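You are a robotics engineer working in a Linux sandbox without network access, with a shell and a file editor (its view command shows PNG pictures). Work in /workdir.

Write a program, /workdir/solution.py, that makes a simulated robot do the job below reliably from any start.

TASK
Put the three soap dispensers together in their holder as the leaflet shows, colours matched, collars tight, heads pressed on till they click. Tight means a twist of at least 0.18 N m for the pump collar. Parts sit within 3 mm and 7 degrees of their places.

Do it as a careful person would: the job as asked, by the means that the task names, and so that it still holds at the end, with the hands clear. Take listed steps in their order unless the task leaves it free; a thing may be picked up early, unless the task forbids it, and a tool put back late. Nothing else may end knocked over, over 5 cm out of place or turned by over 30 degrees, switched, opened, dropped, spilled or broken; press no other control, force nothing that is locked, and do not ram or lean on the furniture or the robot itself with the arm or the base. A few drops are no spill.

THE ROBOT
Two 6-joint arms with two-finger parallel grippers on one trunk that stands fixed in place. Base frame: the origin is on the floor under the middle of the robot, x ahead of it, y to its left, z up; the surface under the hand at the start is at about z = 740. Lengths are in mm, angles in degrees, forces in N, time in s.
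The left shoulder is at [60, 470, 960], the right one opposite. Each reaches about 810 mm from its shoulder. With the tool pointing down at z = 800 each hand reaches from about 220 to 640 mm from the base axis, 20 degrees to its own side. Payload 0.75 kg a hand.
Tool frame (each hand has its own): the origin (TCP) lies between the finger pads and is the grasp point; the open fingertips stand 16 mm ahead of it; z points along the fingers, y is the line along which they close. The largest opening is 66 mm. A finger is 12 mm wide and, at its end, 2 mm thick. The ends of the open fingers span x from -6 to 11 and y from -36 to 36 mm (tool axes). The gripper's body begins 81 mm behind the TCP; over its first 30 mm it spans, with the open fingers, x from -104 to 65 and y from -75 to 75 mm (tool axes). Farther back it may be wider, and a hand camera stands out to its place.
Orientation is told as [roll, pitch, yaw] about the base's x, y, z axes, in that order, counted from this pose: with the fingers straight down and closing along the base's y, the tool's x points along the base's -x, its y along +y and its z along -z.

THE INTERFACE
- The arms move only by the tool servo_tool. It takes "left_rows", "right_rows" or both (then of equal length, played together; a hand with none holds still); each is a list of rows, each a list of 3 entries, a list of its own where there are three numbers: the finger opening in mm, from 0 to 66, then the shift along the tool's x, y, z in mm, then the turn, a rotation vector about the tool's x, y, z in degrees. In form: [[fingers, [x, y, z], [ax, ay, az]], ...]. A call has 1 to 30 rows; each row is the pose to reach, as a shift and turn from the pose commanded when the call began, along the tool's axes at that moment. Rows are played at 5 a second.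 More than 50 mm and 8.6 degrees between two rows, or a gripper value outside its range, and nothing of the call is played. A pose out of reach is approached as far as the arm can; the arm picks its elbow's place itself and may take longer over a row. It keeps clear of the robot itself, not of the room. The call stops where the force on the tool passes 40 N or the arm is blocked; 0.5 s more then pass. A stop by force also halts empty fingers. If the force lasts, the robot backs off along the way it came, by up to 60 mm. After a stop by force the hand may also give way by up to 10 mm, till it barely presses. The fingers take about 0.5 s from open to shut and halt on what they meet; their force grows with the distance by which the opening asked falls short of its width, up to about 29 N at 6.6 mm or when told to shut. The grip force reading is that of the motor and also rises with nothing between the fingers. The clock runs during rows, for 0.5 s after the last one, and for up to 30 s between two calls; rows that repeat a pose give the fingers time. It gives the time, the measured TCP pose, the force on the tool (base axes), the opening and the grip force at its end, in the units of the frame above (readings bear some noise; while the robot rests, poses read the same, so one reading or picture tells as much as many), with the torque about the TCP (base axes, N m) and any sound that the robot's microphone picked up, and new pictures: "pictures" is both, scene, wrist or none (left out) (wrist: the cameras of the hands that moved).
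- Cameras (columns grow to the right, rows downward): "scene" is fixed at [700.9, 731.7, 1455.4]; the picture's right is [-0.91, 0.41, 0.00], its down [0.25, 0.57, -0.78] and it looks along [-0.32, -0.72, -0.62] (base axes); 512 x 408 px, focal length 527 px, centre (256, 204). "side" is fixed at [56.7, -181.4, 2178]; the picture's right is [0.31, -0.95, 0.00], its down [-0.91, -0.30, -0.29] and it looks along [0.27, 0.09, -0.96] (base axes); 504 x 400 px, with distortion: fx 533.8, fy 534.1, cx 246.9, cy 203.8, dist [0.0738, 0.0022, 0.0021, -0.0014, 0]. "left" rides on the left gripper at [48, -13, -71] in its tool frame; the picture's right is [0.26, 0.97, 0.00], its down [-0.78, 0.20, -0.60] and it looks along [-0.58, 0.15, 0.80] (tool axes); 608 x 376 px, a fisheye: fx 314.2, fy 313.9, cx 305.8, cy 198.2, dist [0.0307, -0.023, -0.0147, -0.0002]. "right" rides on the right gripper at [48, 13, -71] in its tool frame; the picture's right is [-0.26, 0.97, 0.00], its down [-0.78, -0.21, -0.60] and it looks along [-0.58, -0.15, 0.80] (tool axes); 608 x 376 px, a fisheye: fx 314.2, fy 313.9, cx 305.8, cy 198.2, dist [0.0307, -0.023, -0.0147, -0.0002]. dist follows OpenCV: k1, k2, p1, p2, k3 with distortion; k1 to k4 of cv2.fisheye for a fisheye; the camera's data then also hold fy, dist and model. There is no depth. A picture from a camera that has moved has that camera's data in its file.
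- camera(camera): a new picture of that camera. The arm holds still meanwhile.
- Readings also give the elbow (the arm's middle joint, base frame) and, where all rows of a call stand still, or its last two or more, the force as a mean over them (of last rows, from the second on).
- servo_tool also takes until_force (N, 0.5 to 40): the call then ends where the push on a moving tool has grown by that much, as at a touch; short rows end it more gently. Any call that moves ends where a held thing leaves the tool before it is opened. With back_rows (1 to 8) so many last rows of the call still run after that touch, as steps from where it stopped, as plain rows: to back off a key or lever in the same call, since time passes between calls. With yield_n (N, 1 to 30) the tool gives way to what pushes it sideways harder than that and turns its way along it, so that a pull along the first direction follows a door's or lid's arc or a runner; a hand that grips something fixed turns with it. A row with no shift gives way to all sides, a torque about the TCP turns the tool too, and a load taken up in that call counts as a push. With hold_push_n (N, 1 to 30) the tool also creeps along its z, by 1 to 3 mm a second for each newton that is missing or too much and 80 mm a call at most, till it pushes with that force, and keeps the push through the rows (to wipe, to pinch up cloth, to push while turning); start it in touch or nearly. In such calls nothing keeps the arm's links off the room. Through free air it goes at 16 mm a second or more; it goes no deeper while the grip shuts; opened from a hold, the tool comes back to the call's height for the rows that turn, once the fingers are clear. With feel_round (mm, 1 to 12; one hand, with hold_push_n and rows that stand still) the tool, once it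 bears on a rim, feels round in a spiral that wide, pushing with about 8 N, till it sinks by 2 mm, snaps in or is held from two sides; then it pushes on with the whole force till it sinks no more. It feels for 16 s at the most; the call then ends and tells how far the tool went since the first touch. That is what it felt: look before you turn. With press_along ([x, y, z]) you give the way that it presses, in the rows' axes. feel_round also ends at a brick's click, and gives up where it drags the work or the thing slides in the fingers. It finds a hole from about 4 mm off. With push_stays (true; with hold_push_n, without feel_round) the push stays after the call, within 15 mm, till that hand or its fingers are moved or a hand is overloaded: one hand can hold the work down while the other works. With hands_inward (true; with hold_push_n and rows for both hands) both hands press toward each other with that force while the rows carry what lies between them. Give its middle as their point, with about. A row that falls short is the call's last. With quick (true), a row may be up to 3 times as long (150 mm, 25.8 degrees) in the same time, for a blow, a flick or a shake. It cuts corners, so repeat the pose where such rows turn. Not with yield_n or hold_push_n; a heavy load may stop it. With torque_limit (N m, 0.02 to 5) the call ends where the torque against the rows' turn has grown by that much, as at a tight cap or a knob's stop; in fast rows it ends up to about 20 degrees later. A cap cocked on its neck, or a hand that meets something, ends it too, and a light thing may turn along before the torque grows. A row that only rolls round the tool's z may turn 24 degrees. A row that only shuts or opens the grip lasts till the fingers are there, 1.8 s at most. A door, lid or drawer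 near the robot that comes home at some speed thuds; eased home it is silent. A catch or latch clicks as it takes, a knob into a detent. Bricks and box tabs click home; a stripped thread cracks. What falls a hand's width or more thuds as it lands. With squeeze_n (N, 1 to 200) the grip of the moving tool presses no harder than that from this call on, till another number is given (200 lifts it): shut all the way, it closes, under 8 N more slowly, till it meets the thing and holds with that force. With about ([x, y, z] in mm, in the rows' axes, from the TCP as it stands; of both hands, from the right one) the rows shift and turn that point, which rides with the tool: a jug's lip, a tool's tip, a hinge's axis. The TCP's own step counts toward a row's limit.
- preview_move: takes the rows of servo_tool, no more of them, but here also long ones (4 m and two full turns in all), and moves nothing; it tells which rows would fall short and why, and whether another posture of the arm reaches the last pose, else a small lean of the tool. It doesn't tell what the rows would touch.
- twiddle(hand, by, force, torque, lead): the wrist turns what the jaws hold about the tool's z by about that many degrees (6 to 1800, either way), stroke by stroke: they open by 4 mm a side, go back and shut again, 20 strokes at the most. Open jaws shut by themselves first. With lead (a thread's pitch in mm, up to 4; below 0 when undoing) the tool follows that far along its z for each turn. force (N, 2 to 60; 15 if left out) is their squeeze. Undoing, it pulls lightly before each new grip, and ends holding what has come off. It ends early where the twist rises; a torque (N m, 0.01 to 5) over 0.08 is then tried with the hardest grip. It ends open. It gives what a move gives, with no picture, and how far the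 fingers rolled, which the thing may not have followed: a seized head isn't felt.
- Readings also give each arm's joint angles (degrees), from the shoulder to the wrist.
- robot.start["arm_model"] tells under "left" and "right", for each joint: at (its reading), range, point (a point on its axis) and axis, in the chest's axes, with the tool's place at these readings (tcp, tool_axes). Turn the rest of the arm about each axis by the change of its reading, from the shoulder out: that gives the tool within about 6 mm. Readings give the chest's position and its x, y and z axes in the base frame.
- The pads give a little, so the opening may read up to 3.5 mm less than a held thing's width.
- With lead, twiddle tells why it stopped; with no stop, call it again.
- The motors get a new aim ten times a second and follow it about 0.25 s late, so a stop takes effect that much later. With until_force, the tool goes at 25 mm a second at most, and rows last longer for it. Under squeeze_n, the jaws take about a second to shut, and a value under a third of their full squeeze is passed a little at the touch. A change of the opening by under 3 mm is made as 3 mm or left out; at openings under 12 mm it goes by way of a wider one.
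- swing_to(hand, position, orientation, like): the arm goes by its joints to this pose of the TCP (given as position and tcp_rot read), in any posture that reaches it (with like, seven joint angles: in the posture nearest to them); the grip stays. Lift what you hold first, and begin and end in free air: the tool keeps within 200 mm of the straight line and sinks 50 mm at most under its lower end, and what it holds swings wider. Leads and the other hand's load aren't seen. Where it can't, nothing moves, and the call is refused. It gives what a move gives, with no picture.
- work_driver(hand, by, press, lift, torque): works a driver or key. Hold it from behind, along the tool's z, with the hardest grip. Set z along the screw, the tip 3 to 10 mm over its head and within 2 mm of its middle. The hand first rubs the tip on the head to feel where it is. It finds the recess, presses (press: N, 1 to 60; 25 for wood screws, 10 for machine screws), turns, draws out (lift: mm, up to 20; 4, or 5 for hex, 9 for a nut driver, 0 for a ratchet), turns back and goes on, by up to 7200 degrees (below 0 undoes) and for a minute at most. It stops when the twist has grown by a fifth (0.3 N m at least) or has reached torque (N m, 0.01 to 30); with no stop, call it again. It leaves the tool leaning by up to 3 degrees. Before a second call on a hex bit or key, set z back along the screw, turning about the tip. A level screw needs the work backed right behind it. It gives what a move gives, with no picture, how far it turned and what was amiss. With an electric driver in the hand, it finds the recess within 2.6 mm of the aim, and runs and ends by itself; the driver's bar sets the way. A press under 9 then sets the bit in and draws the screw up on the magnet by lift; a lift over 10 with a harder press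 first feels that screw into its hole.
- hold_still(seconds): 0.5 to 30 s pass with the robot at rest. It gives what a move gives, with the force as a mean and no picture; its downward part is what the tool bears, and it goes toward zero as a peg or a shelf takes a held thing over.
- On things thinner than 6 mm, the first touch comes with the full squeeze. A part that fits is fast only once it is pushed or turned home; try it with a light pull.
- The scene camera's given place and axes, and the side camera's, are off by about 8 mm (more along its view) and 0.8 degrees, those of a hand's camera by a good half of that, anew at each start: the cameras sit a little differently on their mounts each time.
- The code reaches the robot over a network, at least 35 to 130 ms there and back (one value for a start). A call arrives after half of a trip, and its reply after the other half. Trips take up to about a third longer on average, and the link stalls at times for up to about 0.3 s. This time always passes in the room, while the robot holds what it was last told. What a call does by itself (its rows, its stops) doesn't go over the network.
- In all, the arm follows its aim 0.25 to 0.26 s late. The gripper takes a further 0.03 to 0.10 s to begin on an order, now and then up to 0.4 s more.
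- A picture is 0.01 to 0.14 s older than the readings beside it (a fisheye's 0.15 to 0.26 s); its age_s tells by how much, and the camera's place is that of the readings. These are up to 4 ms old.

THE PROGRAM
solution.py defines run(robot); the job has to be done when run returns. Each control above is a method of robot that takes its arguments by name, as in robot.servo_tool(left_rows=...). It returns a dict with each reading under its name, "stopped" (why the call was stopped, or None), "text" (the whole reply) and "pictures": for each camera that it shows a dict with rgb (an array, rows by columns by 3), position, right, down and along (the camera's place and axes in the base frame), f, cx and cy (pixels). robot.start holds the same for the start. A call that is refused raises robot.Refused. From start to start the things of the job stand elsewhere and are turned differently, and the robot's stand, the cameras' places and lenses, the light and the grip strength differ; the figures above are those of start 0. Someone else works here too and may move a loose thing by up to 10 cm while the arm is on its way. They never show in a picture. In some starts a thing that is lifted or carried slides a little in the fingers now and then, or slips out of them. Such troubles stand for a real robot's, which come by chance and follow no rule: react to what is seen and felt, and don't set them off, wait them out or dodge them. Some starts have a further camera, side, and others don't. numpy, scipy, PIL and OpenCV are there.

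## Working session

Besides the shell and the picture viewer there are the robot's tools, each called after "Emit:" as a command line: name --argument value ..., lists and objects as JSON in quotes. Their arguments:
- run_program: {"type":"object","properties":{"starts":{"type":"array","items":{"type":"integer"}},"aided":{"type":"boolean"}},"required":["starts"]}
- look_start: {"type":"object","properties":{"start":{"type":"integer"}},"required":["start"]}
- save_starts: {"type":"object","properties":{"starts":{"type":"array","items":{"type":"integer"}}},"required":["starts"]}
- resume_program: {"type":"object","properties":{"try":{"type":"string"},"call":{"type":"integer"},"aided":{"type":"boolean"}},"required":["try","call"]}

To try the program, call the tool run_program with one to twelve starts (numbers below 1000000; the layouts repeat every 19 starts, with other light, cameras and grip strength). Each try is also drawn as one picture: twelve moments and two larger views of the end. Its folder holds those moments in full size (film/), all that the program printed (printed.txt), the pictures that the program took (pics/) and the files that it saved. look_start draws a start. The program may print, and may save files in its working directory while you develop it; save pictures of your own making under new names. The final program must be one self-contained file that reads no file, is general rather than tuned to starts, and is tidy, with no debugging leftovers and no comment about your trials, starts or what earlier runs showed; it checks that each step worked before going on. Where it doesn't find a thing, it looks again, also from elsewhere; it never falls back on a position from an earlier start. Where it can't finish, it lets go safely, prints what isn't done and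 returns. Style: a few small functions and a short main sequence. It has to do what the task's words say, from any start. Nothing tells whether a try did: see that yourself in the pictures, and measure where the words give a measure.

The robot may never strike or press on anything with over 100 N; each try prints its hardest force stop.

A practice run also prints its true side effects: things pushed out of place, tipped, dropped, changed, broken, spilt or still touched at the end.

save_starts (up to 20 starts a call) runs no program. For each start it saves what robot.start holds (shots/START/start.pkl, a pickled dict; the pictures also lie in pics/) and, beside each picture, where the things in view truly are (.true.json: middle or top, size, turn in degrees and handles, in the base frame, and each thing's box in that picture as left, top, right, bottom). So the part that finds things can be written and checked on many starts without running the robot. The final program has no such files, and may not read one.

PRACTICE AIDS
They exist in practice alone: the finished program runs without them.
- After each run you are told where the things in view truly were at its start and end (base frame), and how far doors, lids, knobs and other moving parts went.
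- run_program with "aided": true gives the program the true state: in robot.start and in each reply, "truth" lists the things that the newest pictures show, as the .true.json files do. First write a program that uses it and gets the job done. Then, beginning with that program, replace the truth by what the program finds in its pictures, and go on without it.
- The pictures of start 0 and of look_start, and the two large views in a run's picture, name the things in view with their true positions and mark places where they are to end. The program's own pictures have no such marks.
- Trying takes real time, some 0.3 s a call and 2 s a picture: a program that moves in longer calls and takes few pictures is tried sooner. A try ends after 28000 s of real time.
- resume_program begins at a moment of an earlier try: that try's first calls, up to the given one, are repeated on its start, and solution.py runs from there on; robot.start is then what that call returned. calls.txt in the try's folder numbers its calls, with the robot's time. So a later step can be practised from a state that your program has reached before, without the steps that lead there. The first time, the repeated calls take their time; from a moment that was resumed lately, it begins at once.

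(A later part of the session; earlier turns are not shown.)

```bash
cd /workdir && wc -l src/*.py dev/*.py && cat src/a_geom.py src/b_arm.py
```

```text
   83 src/a_geom.py
  174 src/b_arm.py
   70 src/c_shape.py
   87 src/d_parts.py
  170 src/e_view.py
   53 src/f_calib.py
   47 src/g_find.py
   94 src/h_bench.py
  168 src/i_plan.py
  104 src/j_skill.py
   29 dev/an1.py
   79 dev/an2.py
   33 dev/an3.py
   43 dev/base0.py
   25 dev/cover.py
    8 dev/crop4.py
   20 dev/dims.py
   53 dev/dv.py
   11 dev/fing.py
   20 dev/fing2.py
   17 dev/fing3.py
    9 dev/hand.py
    8 dev/lg.py
   15 dev/mont.py
   15 dev/rec.py
    7 dev/t2.py
   23 dev/t_cal.py
   17 dev/t_find.py
   27 dev/t_plan.py
   21 dev/t_sync.py
   38 dev/vis0.py
   35 dev/x_main.py
   20 dev/x_survey.py
 1623 total
"""Put three soap dispensers together in their holder.

The arms calibrate themselves against the holder, find every part by fitting its shape to the
hand cameras' pictures, and follow the leaflet: bottles, inserts, collars, heads, name plates.
Lengths are in mm, angles in degrees, poses are 4 x 4 matrices in the base frame.
"""
import copy
import functools
import itertools

import cv2
import numpy as np
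from numpy.linalg import inv, norm
from scipy import ndimage
from scipy.optimize import least_squares
from scipy.spatial import ConvexHull
from scipy.spatial.transform import Rotation

TABLE_Z = 740.0
TABLE_MIDDLE, TABLE_HALF = np.array([520, 0]), np.array([310, 700])
TABLE_COLOUR = np.array([100, 64, 63], np.float32)
UP = np.array([0.0, 0.0, 1.0])


class Trouble(Exception):
    """A step did not work."""


# ---------------------------------------------------------------- geometry

def shift(x=0.0, y=0.0, z=0.0):
    pose = np.eye(4)
    pose[:3, 3] = x, y, z
    return pose


def turn(axis, degrees):
    """The turn about 'x', 'y' or 'z', for one angle or an array of them."""
    angle = np.radians(degrees)
    i, j = {"x": (1, 2), "y": (2, 0), "z": (0, 1)}[axis]
    pose = np.tile(np.eye(4), np.shape(angle) + (1, 1))
    pose[..., i, i] = pose[..., j, j] = np.cos(angle)
    pose[..., j, i], pose[..., i, j] = np.sin(angle), -np.sin(angle)
    return pose


def from_twist(numbers):
    pose = shift(*numbers[:3])
    pose[:3, :3] = cv2.Rodrigues(np.radians(numbers[3:]))[0]
    return pose


def twist(pose):
    """Shift and rotation vector of a pose."""
    rotation = Rotation.from_matrix(pose[..., :3, :3]).as_rotvec(degrees=True)
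    return np.concatenate([pose[..., :3, 3], rotation], -1)


def place(pose, points):
    return np.asarray(points) @ pose[:3, :3].T + pose[:3, 3]


def unit(vectors):
    return vectors / (norm(vectors, axis=-1, keepdims=True) + 1e-12)


def wrap(degrees, period=360.0):
    return (degrees + period / 2) % period - period / 2


def heading(vector):
    return np.degrees(np.arctan2(vector[..., 1], vector[..., 0]))


def lean(pose):
    """Angle between a pose's z and the vertical line."""
    return np.degrees(np.arccos(np.minimum(abs(pose[..., 2, 2]), 1)))


def raised(pose, height):
    return shift(z=height) @ pose


# ---------------------------------------------------------------- arms

JOINT_AXES = "zyyzyz"
LINKS = np.array([[0, 0, 0], [59.55, 0, 300], [0, 0, 300], [0, 0, 0], [0, 0, 0], [0, 0, 199.8]])
JOINT_RANGE = np.array([[-120, -35, 29, -80, 18, -168], [120, 67, 155, 80, 121, 168]])
STIFFNESS = np.array([43, 265, 227, 10.4, 37.1, 10.4]) * 1000 * np.pi / 180  # N mm per degree
FRICTION = np.array([0.3, 0.55, 0.45, 0.17, 0.1, 0.38])  # how far the joints trail their aims
SAG = np.array([0, 0.85, 0.5, 0, 0, 0])
DOWN = turn("y", 180)
OPEN = 66.0


def link_frames(shoulder, joints):
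    frame, frames = shift(*shoulder), []
    for k, axis in enumerate(JOINT_AXES):
        frame = frame @ turn(axis, joints[..., k]) @ shift(*LINKS[k])
        frames.append(frame)
    return frames


def solve_joints(shoulder, pose):
    """Joint angles for one tool pose or many, elbow up; NaN where it is out of reach."""
    wrist = pose[..., :3, 3] - LINKS[5, 2] * pose[..., :3, 2] - shoulder
    span, upper, fore = norm(wrist, axis=-1), norm(LINKS[1]), LINKS[2, 2]
    crank = np.arctan2(LINKS[1, 0], LINKS[1, 2])
    with np.errstate(invalid="ignore"):
        elbow = np.arccos((span ** 2 - upper ** 2 - fore ** 2) / (2 * upper * fore)) + crank
        rise = np.arccos((span ** 2 + upper ** 2 - fore ** 2) / (2 * upper * span)) + crank
    lift = np.arccos(wrist[..., 2] / span) - rise
    forearm = turn("z", heading(wrist)) @ turn("y", np.degrees(lift + elbow))
    hand = np.swapaxes(forearm, -1, -2) @ pose
    bend = np.arccos(np.clip(hand[..., 2, 2], -1, 1))
    roll = np.arctan2(hand[..., 2, 1], -hand[..., 2, 0])
    return np.stack([heading(wrist), np.degrees(lift), np.degrees(elbow),
                     heading(hand[..., :, 2]), np.degrees(bend), np.degrees(roll)], -1)


def in_range(joints, slack=0.0):
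    return ((joints > JOINT_RANGE[0] - slack) & (joints < JOINT_RANGE[1] + slack)).all(-1)


class Arm:
    """One arm, moved in true poses: joint offsets, friction and softness are allowed for."""

    def __init__(self, robot, side):
        self.robot, self.side = robot, side
        start = robot.start
        self.shoulder = np.add(start["chest position"], start["arm_model"][side]["point"][1])
        self.offsets = np.zeros(6)
        self.opening, self.load, self.grip = OPEN, None, None
        self.sounds = []
        self.gains = np.ones(3, np.float32)
        self.read(start)
        self.rest()
        self.eye = self.nominal_eye = inv(self.reading) @ camera_pose(start["pictures"][side])

    def forward(self, joints):
        return link_frames(self.shoulder, joints)[-1]

    def solve(self, pose):
        return solve_joints(self.shoulder, pose)

    @property
    def joints(self):
        return self.motors + self.offsets

    @property
    def pose(self):
        return self.forward(self.joints)

    def carried(self, tool):
        return [self.load.at(tool @ inv(self.grip))] if self.load else []

    def read(self, reply):
        roll, pitch, yaw = reply[f"{self.side}_tcp_rot"]
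        self.reading = (shift(*reply[f"{self.side}_position"])
                        @ turn("z", yaw) @ turn("y", pitch) @ turn("x", roll) @ DOWN)
        self.motors = self.solve(self.reading)
        self.width = reply[f"{self.side}_gripper_width"]
        self.force = np.array(reply[f"{self.side}_wrist_force"])
        self.torque = np.array(reply[f"{self.side}_torque"])
        self.sounds += [str(value) for key, value in reply.items() if "sound" in key]
        return reply

    def rest(self):
        """Take it that the arm aims at where it stands, as it does after a stop."""
        self.trim, self.lead = -SAG, np.zeros(6)
        self.aim = self.joints
        self.commanded = self.forward(self.motors + self.trim)

    def levers(self, joints):
        """How far the tool shifts for a radian of each joint."""
        frames = link_frames(self.shoulder, joints)
        pivots = [shift(*self.shoulder)] + frames[:-1]
        return np.array([np.cross(pivot[:3, "xyz".index(axis)], (frames[-1] - pivot)[:3, 3])
                         for pivot, axis in zip(pivots, JOINT_AXES)])

    def give(self, joints, force):
        """How far beyond these angles the motors must aim for the tool to push with a force."""
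        return self.levers(joints) @ force / STIFFNESS

    def play(self, aims, **options):
        """Aim at these joint angles, row by row."""
        for first in range(0, len(aims), 30):
            poses = self.forward(np.array(aims[first:first + 30]) - self.offsets + self.trim)
            rows = [[self.opening, row[:3], row[3:]] for row in twist(inv(self.commanded) @ poses).tolist()]
            reply = self.read(self.robot.servo_tool(**{f"{self.side}_rows": rows}, **options))
            self.commanded, self.aim = poses[-1], aims[-1]
            if reply["stopped"] or "out of reach" in reply["text"]:
                self.rest()
                raise Trouble(f"the {self.side} arm stopped: {reply['stopped'] or 'out of reach'}")

    def line(self, start, goal, speed):
        """Joint angles, one set a row, that take the tool straight to the goal and ease it in."""
        first, last = self.solve(start), self.solve(goal)
        if np.isnan(first + last).any():
            raise Trouble(f"out of the {self.side} arm's reach")
        for count in itertools.count(1):
            share = np.linspace(0, 1, count + 1)[:, None]
            share = share ** 2 * (3 - 2 * share)
            swung = first + share * (last - first)
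            poses = self.forward(swung)
            poses[:, :3, 3] = start[:3, 3] + share * (goal - start)[:3, 3]
            path = self.solve(poses) if in_range(self.solve(poses), 8).all() else swung
            steps = twist(inv(self.forward(path[:-1])) @ self.forward(path[1:]))
            if norm(steps[:, :3], axis=1).max() < speed / 5 and norm(steps[:, 3:], axis=1).max() < 7:
                return path

    def move(self, *goals, speed=200.0, free=True):
        """Go through poses, leading each joint by its friction. In free air, learn from where it ends."""
        legs = [self.line(start, goal, speed)[1:] for start, goal in zip((self.pose,) + goals, goals)]
        path, aims = np.concatenate([[self.joints]] + legs), [self.joints + self.lead]
        for before, joints in zip(path, path[1:]):
            self.lead = np.clip(self.lead + 2 * (joints - before), -FRICTION, FRICTION)
            aims.append(joints + self.lead)
        self.play(aims)
        if free:
            self.trim = self.trim + 0.5 * np.clip(path[-1] - self.joints, -1.5, 1.5)

    def nudge(self, goal, within):
        """Bring the tool this near to the goal with the three big joints, which make the finest steps."""
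        for _ in range(6):
            error = (goal - self.pose)[:3, 3]
            if norm(error[:2]) < within and abs(error[2]) < 1.5:
                return
            step = np.degrees(np.linalg.solve(self.levers(self.joints)[:3].T, error * [1, 1, 0.5]))
            step = np.append(step, np.zeros(3))
            lead = np.clip(self.lead + 2 * step, -FRICTION, FRICTION)
            self.play([self.aim + 0.8 * (step + lead - self.lead)])
            self.lead = lead

    def fingers(self, opening, **options):
        self.opening = float(min(opening, OPEN))
        rows = [[self.opening, [0, 0, 0], [0, 0, 0]]] * 3
        self.read(self.robot.servo_tool(**{f"{self.side}_rows": rows}, **options))

    def look(self):
        rows = {f"{self.side}_rows": [[self.opening, [0, 0, 0], [0, 0, 0]]]}
        return View(self, self.read(self.robot.servo_tool(**rows, pictures="wrist"))["pictures"][self.side])

    def lookout(self, bearing, reach, tilt, roll):
        """A pose high over the table; the bearing counts toward the other arm."""
        inward = 1 if self.side == "right" else -1
        return (shift(*self.shoulder[:2], TABLE_Z + 260) @ turn("z", inward * bearing) @ shift(reach)
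                @ turn("y", -tilt) @ turn("x", inward * roll / 3) @ turn("z", inward * roll) @ DOWN)


def camera_pose(picture):
    pose = shift(*picture["position"])
    axes = np.column_stack([picture["right"], picture["down"], picture["along"]])
    pose[:3, :3] = Rotation.from_matrix(axes).as_matrix()
    return pose
```

```bash
cd /workdir && cat src/c_shape.py src/d_parts.py src/e_view.py
```

```text
# ---------------------------------------------------------------- shapes

def block(xs, ys, zs, bevel=0.0):
    corners = np.array(list(itertools.product(xs, ys, zs)), float)
    inward = np.sign(corners.mean(0) - corners) * bevel
    return np.concatenate([corners + inward * (1 - axis) for axis in np.eye(3)])


def lathe(*profile):
    """The corners of a round solid, from pairs of radius and height."""
    return np.concatenate([turn("z", np.arange(0, 360, 15))[:, :3, :3] @ [r, 0, z] for r, z in profile])


def rectangle(x0, x1, y0, y1, z):
    return np.array([[x0, y0, z], [x1, y0, z], [x1, y1, z], [x0, y1, z]], float)


def edge_marks(start, end, outward, face, other_face, spacing):
    count = int(np.ceil(norm(end - start) / spacing))
    return [[start + (end - start) * (k + 0.5) / count, unit(end - start), outward, face, other_face]
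            for k in range(count)]


class Shape:
    """Convex solids, with marks along their edges.

    A mark holds a point, the edge's direction, the way out of the solid and the two faces' normals.
    A shape with rims is known in pictures by these outlines of its top faces, any other by its silhouette.
    """

    def __init__(self, *solids, rims=(), spacing=4.0):
        self.solids, marks, rim_marks = [], [], []
        for corners in solids:
            hull = ConvexHull(corners)
            self.solids.append(np.unique(hull.equations.round(5), axis=0))
            for one, neighbours in enumerate(hull.neighbors):
                for other in neighbours[neighbours > one]:
                    faces = hull.equations[[one, other], :3]
                    if faces[0] @ faces[1] < 0.9999:
                        ends = corners[np.intersect1d(hull.simplices[one], hull.simplices[other])]
                        marks += edge_marks(*ends, faces.sum(0), *faces, spacing)
        for rim in rims:
            for start, end in zip(rim, np.roll(rim, -1, 0)):
                rim_marks += edge_marks(start, end, np.cross(end - start, UP), UP, 0 * UP, spacing)
        self.points = np.concatenate([np.array(marks)[:, 0], np.unique(np.concatenate(solids), axis=0)])
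        self.marks, self.rimmed = np.array(rim_marks or marks), bool(rims)
        self.middle = (self.points.min(0) + self.points.max(0)) / 2
        self.radius = norm(self.points - self.middle, axis=1).max()

    def above(self, level):
        """The same shape, known in pictures only by its marks above a level."""
        upper = copy.copy(self)
        upper.marks = self.marks[self.marks[:, 0, 2] >= level]
        return upper

    def distance(self, points):
        return np.min([(planes[:, :3] @ points.T + planes[:, 3:]).max(0) for planes in self.solids], 0)

    def hides(self, eye, points, margin):
        """Which points lie behind the solids, grown by the margin, as seen from the eye."""
        hidden, rays = np.zeros(len(points), bool), points - eye
        near = norm(np.cross(unit(rays), self.middle - eye), axis=1) < self.radius + margin + 1
        for planes in self.solids if near.any() else []:
            slope = planes[:, :3] @ rays[near].T + 1e-9
            share = (margin - planes[:, 3] - planes[:, :3] @ eye)[:, None] / slope
            enters = np.where(slope < 0, share, 0).max(0, initial=0)
            hidden[near] |= enters < np.where(slope > 0, share, 1).min(0, initial=1)
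        return hidden


# ---------------------------------------------------------------- the parts and the hands

POCKETS = {"orange": -80, "green": 0, "blue": 80}
HOLDER = Shape(
    block((-125, 125), (-22, 50), (0, 34)), block((-125, 125), (-50, 50), (0, 22)),
    rims=[rectangle(-125, 125, -22, 50, 34), rectangle(-125, 125, -50, -21, 22)]
    + [rectangle(x - 26.75, x + 26.75, -13, 40.5, 34)[::-1] for x in POCKETS.values()]
    + [rectangle(x - 23.15, x + 23.15, -42.2, -34.2, 22)[::-1] for x in POCKETS.values()], spacing=7)
BOTTLE = Shape(block((-24.8, 24.8), (-24.8, 24.8), (0, 72), 2.3), lathe((13, 70), (13, 89.7)))
INSERT = Shape(lathe((2.4, 0), (2.4, 35)), lathe((2.4, 31), (7.7, 42.5), (7.7, 71)),
               lathe((12.7, 70.5), (12.7, 72)), lathe((6.5, 71), (6.5, 85.3)), lathe((3.3, 85), (3.3, 101.7)))
COLLAR = Shape(lathe((17.1, 0), (17.1, 17)), rims=[lathe((17.1, 17)), lathe((7.1, 17))[::-1]], spacing=3)
HEAD = Shape(lathe((11.9, 0), (11.9, 17.7), (10.4, 19.2)), block((-4.2, 4.2), (-33.3, 0), (11.4, 18), 0.8),
             spacing=2.5)
PLATE = Shape(block((-22, 22), (-3, 3), (0, 34)), spacing=2.5)
RACK = Shape(block((-73, 73), (-21, 21), (0, 81)), block((-79, 79), (-38, 38), (0, 7)), spacing=8)
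STAND = Shape(block((-99, 99), (-20, 20), (0, 14)), spacing=8)
PERIODS = {HOLDER: 360, BOTTLE: 90, INSERT: 15, COLLAR: 15, HEAD: 360, PLATE: 180}  # of their symmetry

WEDGE = np.concatenate([rectangle(-1.6, 8.4, -0.1, 1.7, 15.6), rectangle(-30.4, 24.4, 8, 37.1, -65)])
KNUCKLE = block((0, 34), (-2, 33), (-70, -44), 5)
FINGERS = {side: Shape(WEDGE * [1, side, 1], KNUCKLE * [1, side, 1]) for side in (1, -1)}
PALM = Shape(block((-18, 22), (-76, 76), (-86, -60)), block((-28, 36), (-38, 38), (-220, -80)),
             block((-109, 0), (-24, 24), (-132, -82)), block((30, 66), (-25, 25), (-92, -68)), spacing=8)
FINGERTIPS = Shape(*[(WEDGE + [0, OPEN / 2, 0]) * [1, side, 1] for side in (1, -1)], spacing=2).above(-32)


class Thing:
    def __init__(self, shape, pose=None, colour=None, name=None):
        self.shape, self.pose, self.colour, self.name = shape, pose, colour, name

    @property
    def middle(self):
        return place(self.pose, self.shape.middle)

    def at(self, pose):
        return Thing(self.shape, pose, self.colour, self.name)

    def gap(self, others, enough=30.0):
        """The distance to the nearest of the other things, up to what is enough."""
        for other in others:
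            if norm(self.middle - other.middle) < self.shape.radius + other.shape.radius + enough:
                between = inv(other.pose) @ self.pose
                enough = min(enough, other.shape.distance(place(between, self.shape.points)).min(),
                             self.shape.distance(place(inv(between), other.shape.points)).min())
        return enough


def fingers_at(tool, width):
    return [Thing(shape, tool @ shift(y=side * width / 2)) for side, shape in FINGERS.items()]


def hand_at(tool, width):
    return fingers_at(tool, width) + [Thing(PALM, tool)]


PAD = shift(2.5, 0, 10)  # where the fingers bear on a part


def grips(height, width, yaws, tilts, cost=0.0, pad=PAD):
    """Ways to hold a part: the tool's pose in its frame, the width between the fingers and a cost."""
    return [(shift(z=height) @ turn("z", yaw) @ turn("y", -tilt) @ DOWN @ inv(pad), width, cost + (tilt / 25) ** 2)
            for yaw in yaws for tilt in tilts]


ROUND = range(0, 360, 15)
GRIPS = {
    BOTTLE: grips(58, 50, range(0, 360, 90), range(-40, 61, 10)) + grips(82, 26, ROUND, range(0, 51, 10), 2),
    INSERT: grips(80, 13, ROUND, range(0, 61, 10)),
    COLLAR: grips(9.5, 34, ROUND, range(0, 41, 10)),
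    HEAD: grips(10.5, 24, [yaw for yaw in ROUND if abs(wrap(yaw, 180)) >= 45], range(0, 41, 10)),
    PLATE: grips(27, 44, (90, 270), range(-50, 51, 5)),
    HOLDER: [(shift(x, 14) @ pose, width, cost) for x in (-40, 40)
             for pose, width, cost in grips(21, 26.5, (90, 270), range(-30, 31, 10))],
}
SEATS = {BOTTLE: (13.75, 10), INSERT: (13.75, 29.5), COLLAR: (13.75, 86.5), HEAD: (13.75, 121), PLATE: (-38.2, 10)}
DEPTHS = {BOTTLE: 24, INSERT: 71, COLLAR: 45, HEAD: 11, PLATE: 12}  # of the straight way into the seat
NAMES = {BOTTLE: "bottle", INSERT: "pump insert", COLLAR: "collar", HEAD: "pump head", PLATE: "name plate"}


class Part(Thing):
    def __init__(self, shape, bay):
        super().__init__(shape, None, "white" if shape in (INSERT, COLLAR) else bay, f"{NAMES[shape]} ({bay})")
        self.bay, self.seat = bay, shift(POCKETS[bay], *SEATS[shape])
        self.placed = False


# ---------------------------------------------------------------- pictures

TONES = {
    "orange": lambda r, g, b: 0.6 * r + 0.2 * g - 1.2 * b,
    "green": lambda r, g, b: 1.4 * g - 0.8 * (r + b),
    "blue": lambda r, g, b: 0.8 * b - r,
    "white": lambda r, g, b: np.minimum(np.minimum(r, g), b),
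    "black": lambda r, g, b: -np.maximum(np.maximum(r, g), b),
}
HUES = {  # ranges of log(red / green), log(green / blue) and brightness
    "orange": ((0.33, 0.52, 50), (2, 3, 999)),
    "green": ((-2, 0.07, 25), (-0.08, 2, 999)),
    "blue": ((-2, -2, 25), (-0.12, -0.22, 999)),
    "white": ((-0.17, -0.15, 58), (0.14, 0.19, 999)),
    "table": ((0.24, -0.1, 30), (0.6, 0.13, 180)),
}
EDGE_STEP = 3.5


class View:
    """A hand camera's picture, with the arm's state at the time."""

    def __init__(self, arm, picture):
        self.arm, self.motors, self.width = arm, arm.motors, arm.width
        self.rgb = cv2.GaussianBlur(picture["rgb"].astype(np.float32), (0, 0), 0.8)
        self.focal = np.array([picture["f"], picture["fy"]])
        self.centre = np.array([picture["cx"], picture["cy"]]) - 0.5
        self.angles = np.linspace(0, 1.2, 240)
        self.radii = self.angles * np.polyval([*picture["dist"][3::-1], 1], self.angles ** 2)
        self.rgb *= self.white_balance()

    def white_balance(self):
        """Gains that give the table its known colour."""
        warm, yellow = self.hues()
        table = (warm > 0.27) & (warm < 0.6) & (abs(yellow - 0.05) < 0.15)
        if table.mean() > 0.15:
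            self.arm.gains = TABLE_COLOUR / np.median(self.rgb[table], axis=0)
        return self.arm.gains

    def hues(self):
        r, g, b = np.log(self.rgb + 8).transpose(2, 0, 1)
        return r - g, g - b

    def mask(self, colour):
        return cv2.inRange(np.dstack([*self.hues(), self.rgb.max(2)]), *HUES[colour])

    @functools.cache
    def blobs(self, colour):
        """The outlines, in pixels, of the patches of a colour."""
        mask = cv2.morphologyEx(self.mask(colour), cv2.MORPH_OPEN, np.ones((3, 3)))
        outlines = cv2.findContours(mask, cv2.RETR_EXTERNAL, cv2.CHAIN_APPROX_SIMPLE)[0]
        return [outline[:, 0] for outline in outlines if cv2.contourArea(outline) > 60]

    @property
    def tool(self):
        return self.arm.forward(self.motors + self.arm.offsets)

    @property
    def pose(self):
        return self.tool @ self.arm.eye

    def pixels(self, points):
        """Where points, given in the camera's frame, lie in the picture."""
        angle = np.arctan2(norm(points[..., :2], axis=-1), points[..., 2])
        radius = np.interp(angle, self.angles, self.radii)[..., None]
        return unit(points[..., :2]) * radius * self.focal + self.centre

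    def rays(self, pixels):
        flat = (pixels - self.centre) / self.focal
        angle = np.interp(norm(flat, axis=-1), self.radii, self.angles)[..., None]
        return np.concatenate([unit(flat) * np.sin(angle), np.cos(angle)], -1)

    def frames(self, points):
        """Which points, given in the camera's frame, fall inside the picture."""
        pixels, size = self.pixels(points), np.array(self.rgb.shape[1::-1])
        return ((pixels > 4) & (pixels < size - 5)).all(-1) & (unit(points)[..., 2] > 0.52)

    def shows(self, points, things):
        """Which points, given in the camera's frame, are in the picture and behind no finger or thing."""
        shown, camera = self.frames(points), self.pose
        for thing in [] if things is None else things + fingers_at(self.tool, self.width):
            local = inv(thing.pose) @ camera
            shown &= ~thing.shape.hides(local[:3, 3], place(local, points), 0.7)
        return shown

    def outline(self, shape, pose, things):
        """The marks of a shape that show as edges: their points, and the outward normals in the camera's frame."""
        seen = inv(self.pose) @ pose
        eye = inv(seen)[:3, 3]
        facing = np.einsum("mfi,mi->mf", shape.marks[:, 3:], eye - shape.marks[:, 0]) > 0
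        points, along, outward = shape.marks[facing[:, 0] != facing[:, 1], :3].transpose(1, 0, 2)
        normals = unit(np.cross(points - eye, along))
        normals *= np.sign((normals * outward).sum(1, keepdims=True))
        probes = points + 0.2 * UP if shape.rimmed else eye + 3 * (points + 0.6 * normals - eye)
        shown = ~shape.hides(eye, probes, 0) & self.shows(place(seen, points), things)
        return points[shown], normals[shown] @ seen[:3, :3].T

    def edges(self, colour, points, normals, reach):
        """How many pixels outward from each point the colour ends; NaN where no such edge is near."""
        steps = np.arange(-reach - 1, reach + 1.1, 0.5)
        rays = unit(points)[:, None] + normals[:, None] * steps[:, None] / self.focal[0]
        rgb = cv2.remap(self.rgb, self.pixels(rays).astype(np.float32), None, cv2.INTER_LINEAR,
                        borderMode=cv2.BORDER_REPLICATE)
        tone = TONES[colour](*rgb.transpose(2, 0, 1))
        fall, steps = tone[:, :-2] - tone[:, 2:], steps[2:-2]
        before, here, after = fall[:, :-2], fall[:, 1:-1], fall[:, 2:]
        peaks = (here >= before) & (here > after) & (here > EDGE_STEP)
        merit = peaks * np.minimum(here, 5 * EDGE_STEP) * np.exp(-(steps / reach) ** 2)
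        exact = steps + 0.25 * (before - after) / np.minimum(before - 2 * here + after, -1e-6)
        return np.where(peaks.any(1), exact[np.arange(len(points)), merit.argmax(1)], np.nan)


def fit(thing, views, others, frame, spread, reaches=(14, 10, 6, 4, 2.5, 2.5)):
    """Move a pose until the thing's outline lies on the pictures' edges.

    The spread tells how far it may be off, as shifts and turns in the given frame.
    Returns the pose and the share of the outline that lies on edges, which is low if little of it shows.
    """
    change, pose, misses = np.zeros(6), thing.pose, np.zeros(0)
    for reach in reaches:
        slopes, misses = [np.zeros((0, 6))], [np.zeros(0)]
        for view in views:
            points, normals = view.outline(thing.shape, pose, others)
            if len(points):
                seen = place(inv(view.pose) @ pose, points)
                misses.append(view.edges(thing.colour, seen, normals, reach))
                normals = normals @ (inv(frame) @ view.pose)[:3, :3].T
                lever = np.radians(np.cross(place(inv(frame) @ pose, points) - change[:3], normals))
                slopes.append(np.hstack([normals, lever]) * view.focal[0] / norm(seen, axis=1)[:, None])
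        slopes, misses = np.concatenate(slopes), np.concatenate(misses)
        found, step, prior = ~np.isnan(misses), np.zeros(6), np.diag(reach / np.square(spread))
        for _ in range(6):
            weights = 1 / (1 + ((misses - slopes @ step)[found] / (reach / 4)) ** 2)
            weighted = slopes[found].T * weights
            step = np.linalg.solve(weighted @ slopes[found] + prior, weighted @ misses[found] - prior @ change)
        change, misses = change + step, misses - slopes @ step
        pose = frame @ from_twist(change) @ inv(frame) @ thing.pose
    return pose, (abs(misses) < 1.5).sum() / max(len(misses), 20)


def extents(pixels):
    """Widths of a set of pixels in six directions, and its centre."""
    along = pixels @ turn("z", np.arange(0, 180, 30))[:, :2, 0].T
    return np.ptp(along, axis=-2), (along.min(-2) + along.max(-2))[..., [0, 3]] / 2


def guesses(thing, view, rests):
    """Poses at which a thing would cover a patch of its colour, each with how badly the sizes differ."""
    camera = view.pose

    def spot(pixel, height):
        ray = view.rays(pixel) @ camera[:3, :3].T
        return camera[:3, 3] + ray * (height - camera[2, 3]) / np.minimum(ray[..., 2:], -0.01)

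    marks = thing.shape.marks[::3, 0]
    height = rests[:, 2:3] @ np.append(marks.mean(0), 1)
    for blob in view.blobs(thing.colour):
        widths, centre = extents(blob)
        target = spot(centre, height)
        if not (abs(target[:, :2] - TABLE_MIDDLE) < TABLE_HALF).all():
            continue
        poses = rests.copy()
        poses[:, :2, 3] = (target - poses[:, :3, :3] @ marks.mean(0))[:, :2]
        seen = inv(camera) @ poses
        sizes, centres = extents(view.pixels(marks @ seen[:, :3, :3].transpose(0, 2, 1) + seen[:, None, :3, 3]))
        poses[:, :3, 3] += target - spot(centres, height)
        errors = (abs(sizes - widths).mean(1) + 2) / widths.mean()
        yield from [(errors[k], poses[k], view) for k in np.argsort(errors)[:4] if errors[k] < 0.45]
```

```bash
cd /workdir && cat src/f_calib.py src/g_find.py src/h_bench.py
```

```text
# ---------------------------------------------------------------- calibration

def calibrate_camera(arm, views):
    """Find how the camera sits on the hand from the open fingers' outline."""
    tries = [(*fit(Thing(FINGERTIPS, view.tool @ shift(x, y), "black"), [view], None, view.pose,
                   (6, 6, 6, 0.3, 0.3, 0.3), (30, 20, 14, 10, 6, 4, 2.5, 2.5)), view)
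             for view in views for x in (-4, 4) for y in (-4, 4)]
    changes = [twist(inv(arm.eye) @ inv(tool) @ view.pose) for tool, share, view in tries if share > 0.9]
    if not changes:
        raise Trouble(f"the {arm.side} camera does not show the fingers")
    arm.eye = arm.mount = arm.eye @ from_twist(np.median(changes, axis=0))


def sight_holder(view, guess=None, others=()):
    """The holder's pose in the camera's frame, from this picture alone, or None."""
    holder = Thing(HOLDER, guess, "white")
    ranked = sorted(guesses(holder, view, spun(shift(z=TABLE_Z), 10)), key=lambda item: item[0])
    starts = [pose for _, pose, _ in ranked[:4]] if guess is None else [guess]
    for start in starts:
        pose, share = fit(holder.at(start), [view], list(others), start, (20, 20, 10, 4, 4, 10),
                          (20, 14, 10, 8, 6, 4, 2.5, 2.5) if guess is None else (10, 6, 4, 2.5, 2.5))
        if share > 0.8 and len(view.outline(HOLDER, pose, list(others))[0]) > 0.45 * len(HOLDER.marks):
            return inv(view.pose) @ pose
    return None


def calibrate_joints(arms, stands):
    """Set the joint offsets so that all sightings of the holder, listed by where it stood, agree."""
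    spread = np.repeat([0.6, 3, 0.7, 0.4], 3)

    def errors(numbers):
        for arm, own in zip(arms, numbers.reshape(2, -1) * spread):
            arm.offsets, arm.eye = own[:6], arm.mount @ from_twist(own[6:])
        misses = [numbers]
        for sightings in stands:
            poses = np.array([view.pose @ seen for view, seen in sightings])
            weights = [[300 / norm(seen[:3, 3])] for _, seen in sightings]
            misses.append((twist(inv(flat_mean(poses)) @ poses) * weights * [2, 2, 1.5, 5, 6, 7]).ravel())
        return np.concatenate(misses)

    errors(least_squares(errors, np.zeros(24), loss="soft_l1", max_nfev=25).x)


def flat_mean(poses):
    mean = poses.mean(0)
    return shift(*mean[:2, 3], TABLE_Z) @ turn("z", heading(mean[:3, 0]))


def spun(pose, step, period=360):
    """A pose turned about the vertical in steps."""
    return turn("z", np.arange(0, period, step)) @ pose


# ---------------------------------------------------------------- finding things

RESTING = (15, 15, 0.7, 0.3, 0.3, 15)


def upright(shape, foot=0.0):
    return spun(shift(z=TABLE_Z + foot), 15, PERIODS[shape])


def locate(thing, views, others, spread=RESTING, reaches=(14, 10, 6, 4, 2.5, 2.5)):
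    return fit(thing, views, others, shift(*thing.middle), spread, reaches)


def search(thing, views, others, rests):
    """The pose of a thing that the pictures bear out best, or None."""
    ranked = sorted((guess for view in views for guess in guesses(thing, view, rests)), key=lambda item: item[0])
    free = (guess for guess in ranked if thing.at(guess[1]).gap(others, 0) > -2.5)
    best, best_share = None, 0.68
    for _, pose, view in itertools.islice(free, 60):
        pose, share = locate(thing.at(pose), [view], others, reaches=(8, 5, 3, 2.5))
        if share > best_share and thing.at(pose).gap(others, 0) > -2.5:
            near = best_views(thing.at(pose), views, others)
            pose, _ = locate(thing.at(pose), near, others, reaches=(5, 3))
            share = np.mean([locate(thing.at(pose), [view], others, (0.7,) * 6, (3, 2.5))[1] for view in near])
            if share > best_share:
                best, best_share = pose, share
        if best_share > 0.93:
            break
    return best


def best_views(thing, views, others):
    def worth(view):
        points = place(inv(view.pose) @ thing.pose, thing.shape.marks[::4, 0])
        return view.shows(points, others).mean() / norm(points[0])

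    worths = np.array([worth(view) for view in views])
    return [views[k] for k in np.argsort(-worths)[:5] if worths[k] >= 0.45 * worths.max()]


def carrier(shape, things):
    """The rack or stand in which these things are lined up."""
    spots = np.array([thing.pose[:3, 3] for thing in things])
    along = np.linalg.svd(spots - spots.mean(0))[2][0]
    return Thing(shape, shift(*spots.mean(0)[:2], TABLE_Z) @ turn("z", heading(along)))


# ---------------------------------------------------------------- the bench

LOOKOUTS = [(62, 300, 0, 10), (66, 510, 0, -35), (52, 420, -15, 35), (48, 630, 30, 0), (42, 380, 5, -20),
            (38, 520, 10, 25), (20, 500, 5, -10), (22, 270, -5, 15), (-8, 440, 0, 10), (-8, 235, -5, -15)]
CELL = 5.0
CELLS = np.stack(np.meshgrid(np.arange(180, 860, CELL), np.arange(-720, 720, CELL), [TABLE_Z], indexing="ij"),
                 -1)[:, :, 0]


class Bench:
    """The arms, and what is known of the table and the things on it."""

    def __init__(self, robot):
        self.arms = [Arm(robot, "right"), Arm(robot, "left")]
        self.holder = Thing(HOLDER, None, "white", "holder")
        self.parts = [Part(shape, bay) for shape in SEATS for bay in POCKETS]
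        self.fixtures = []
        self.views = []

    def things(self, *but):
        return [thing for thing in [self.holder] + self.parts + self.fixtures
                if thing.pose is not None and thing not in but]

    def part(self, shape, bay):
        return next(part for part in self.parts if part.shape is shape and part.bay == bay)

    def move_holder(self, pose):
        """Note a new pose of the holder, and of all that sits in it."""
        for part in self.parts:
            if part.placed:
                part.pose = pose @ inv(self.holder.pose) @ part.pose
        self.holder.pose = pose

    def make_way(self, arm):
        for other in self.arms:
            home = other.lookout(*LOOKOUTS[-1])
            if other is not arm and norm((home - other.pose)[:3, 3]) > 50:
                travel(self, other, home)


def survey(bench):
    bench.views = []
    for arm in bench.arms:
        bench.make_way(arm)
        for lookout in LOOKOUTS:
            travel(bench, arm, arm.lookout(*lookout))
            bench.views.append(arm.look())


def calibrate(bench):
    for arm in bench.arms:
        calibrate_camera(arm, [view for view in bench.views if view.arm is arm][::3])
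    for _ in range(2):
        sightings = [(view, sight_holder(view, bench.holder.pose)) for view in bench.views]
        sightings = [(view, seen) for view, seen in sightings if seen is not None]
        if not sightings:
            raise Trouble("the holder is not found")
        calibrate_joints(bench.arms, [sightings])
        bench.holder.pose = flat_mean(np.array([view.pose @ seen for view, seen in sightings]))
    bench.stands = [sightings]


def find_parts(bench):
    for shape, base, foot, hidden in [(BOTTLE, None, 0, 0), (INSERT, RACK, 12, 82), (PLATE, STAND, 4, 15),
                                      (HEAD, None, 0, 0), (COLLAR, None, 0, 0)]:
        parts = [part for part in bench.parts if part.shape is shape]
        for part in parts:
            top = Thing(shape.above(hidden - foot), None, part.colour)
            part.pose = search(top, bench.views, bench.things(), upright(shape, foot))
            if part.pose is None:
                raise Trouble(f"the {part.name} is not found")
        if base:
            bench.fixtures.append(carrier(base, parts))


def map_table(bench):
    """Mark where the table is free or under a loose thing, and take what else stands on it for tall."""
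    bare = np.zeros(CELLS.shape[:2], bool)
    for view in bench.views:
        points = place(inv(view.pose), CELLS)
        seen = cv2.remap(cv2.erode(view.mask("table"), None), view.pixels(points).astype(np.float32), None, 0)
        bare |= (seen > 0) & view.shows(points.reshape(-1, 3), []).reshape(bare.shape)
    for thing in bench.things():
        bare |= (thing.shape.distance(place(inv(thing.pose), CELLS.reshape(-1, 3))) < 25).reshape(bare.shape)
    bare = ~ndimage.binary_opening(~bare, np.ones((7, 7)))
    patches = ndimage.label(ndimage.binary_opening(bare, np.ones((7, 7))))[0]
    bench.bare = patches == np.bincount(patches[patches > 0]).argmax()
    edges = ConvexHull(CELLS[bench.bare][:, :2]).equations
    patches, count = ndimage.label(~bench.bare & (CELLS[..., :2] @ edges[:, :2].T + edges[:, 2] < -20).all(-1))
    for foot in (CELLS[patches == k + 1] for k in range(count)):
        if len(foot) > 40:
            bench.fixtures.append(Thing(Shape(np.concatenate([foot, foot + [70, 0, 230]]), spacing=25), np.eye(4)))
```

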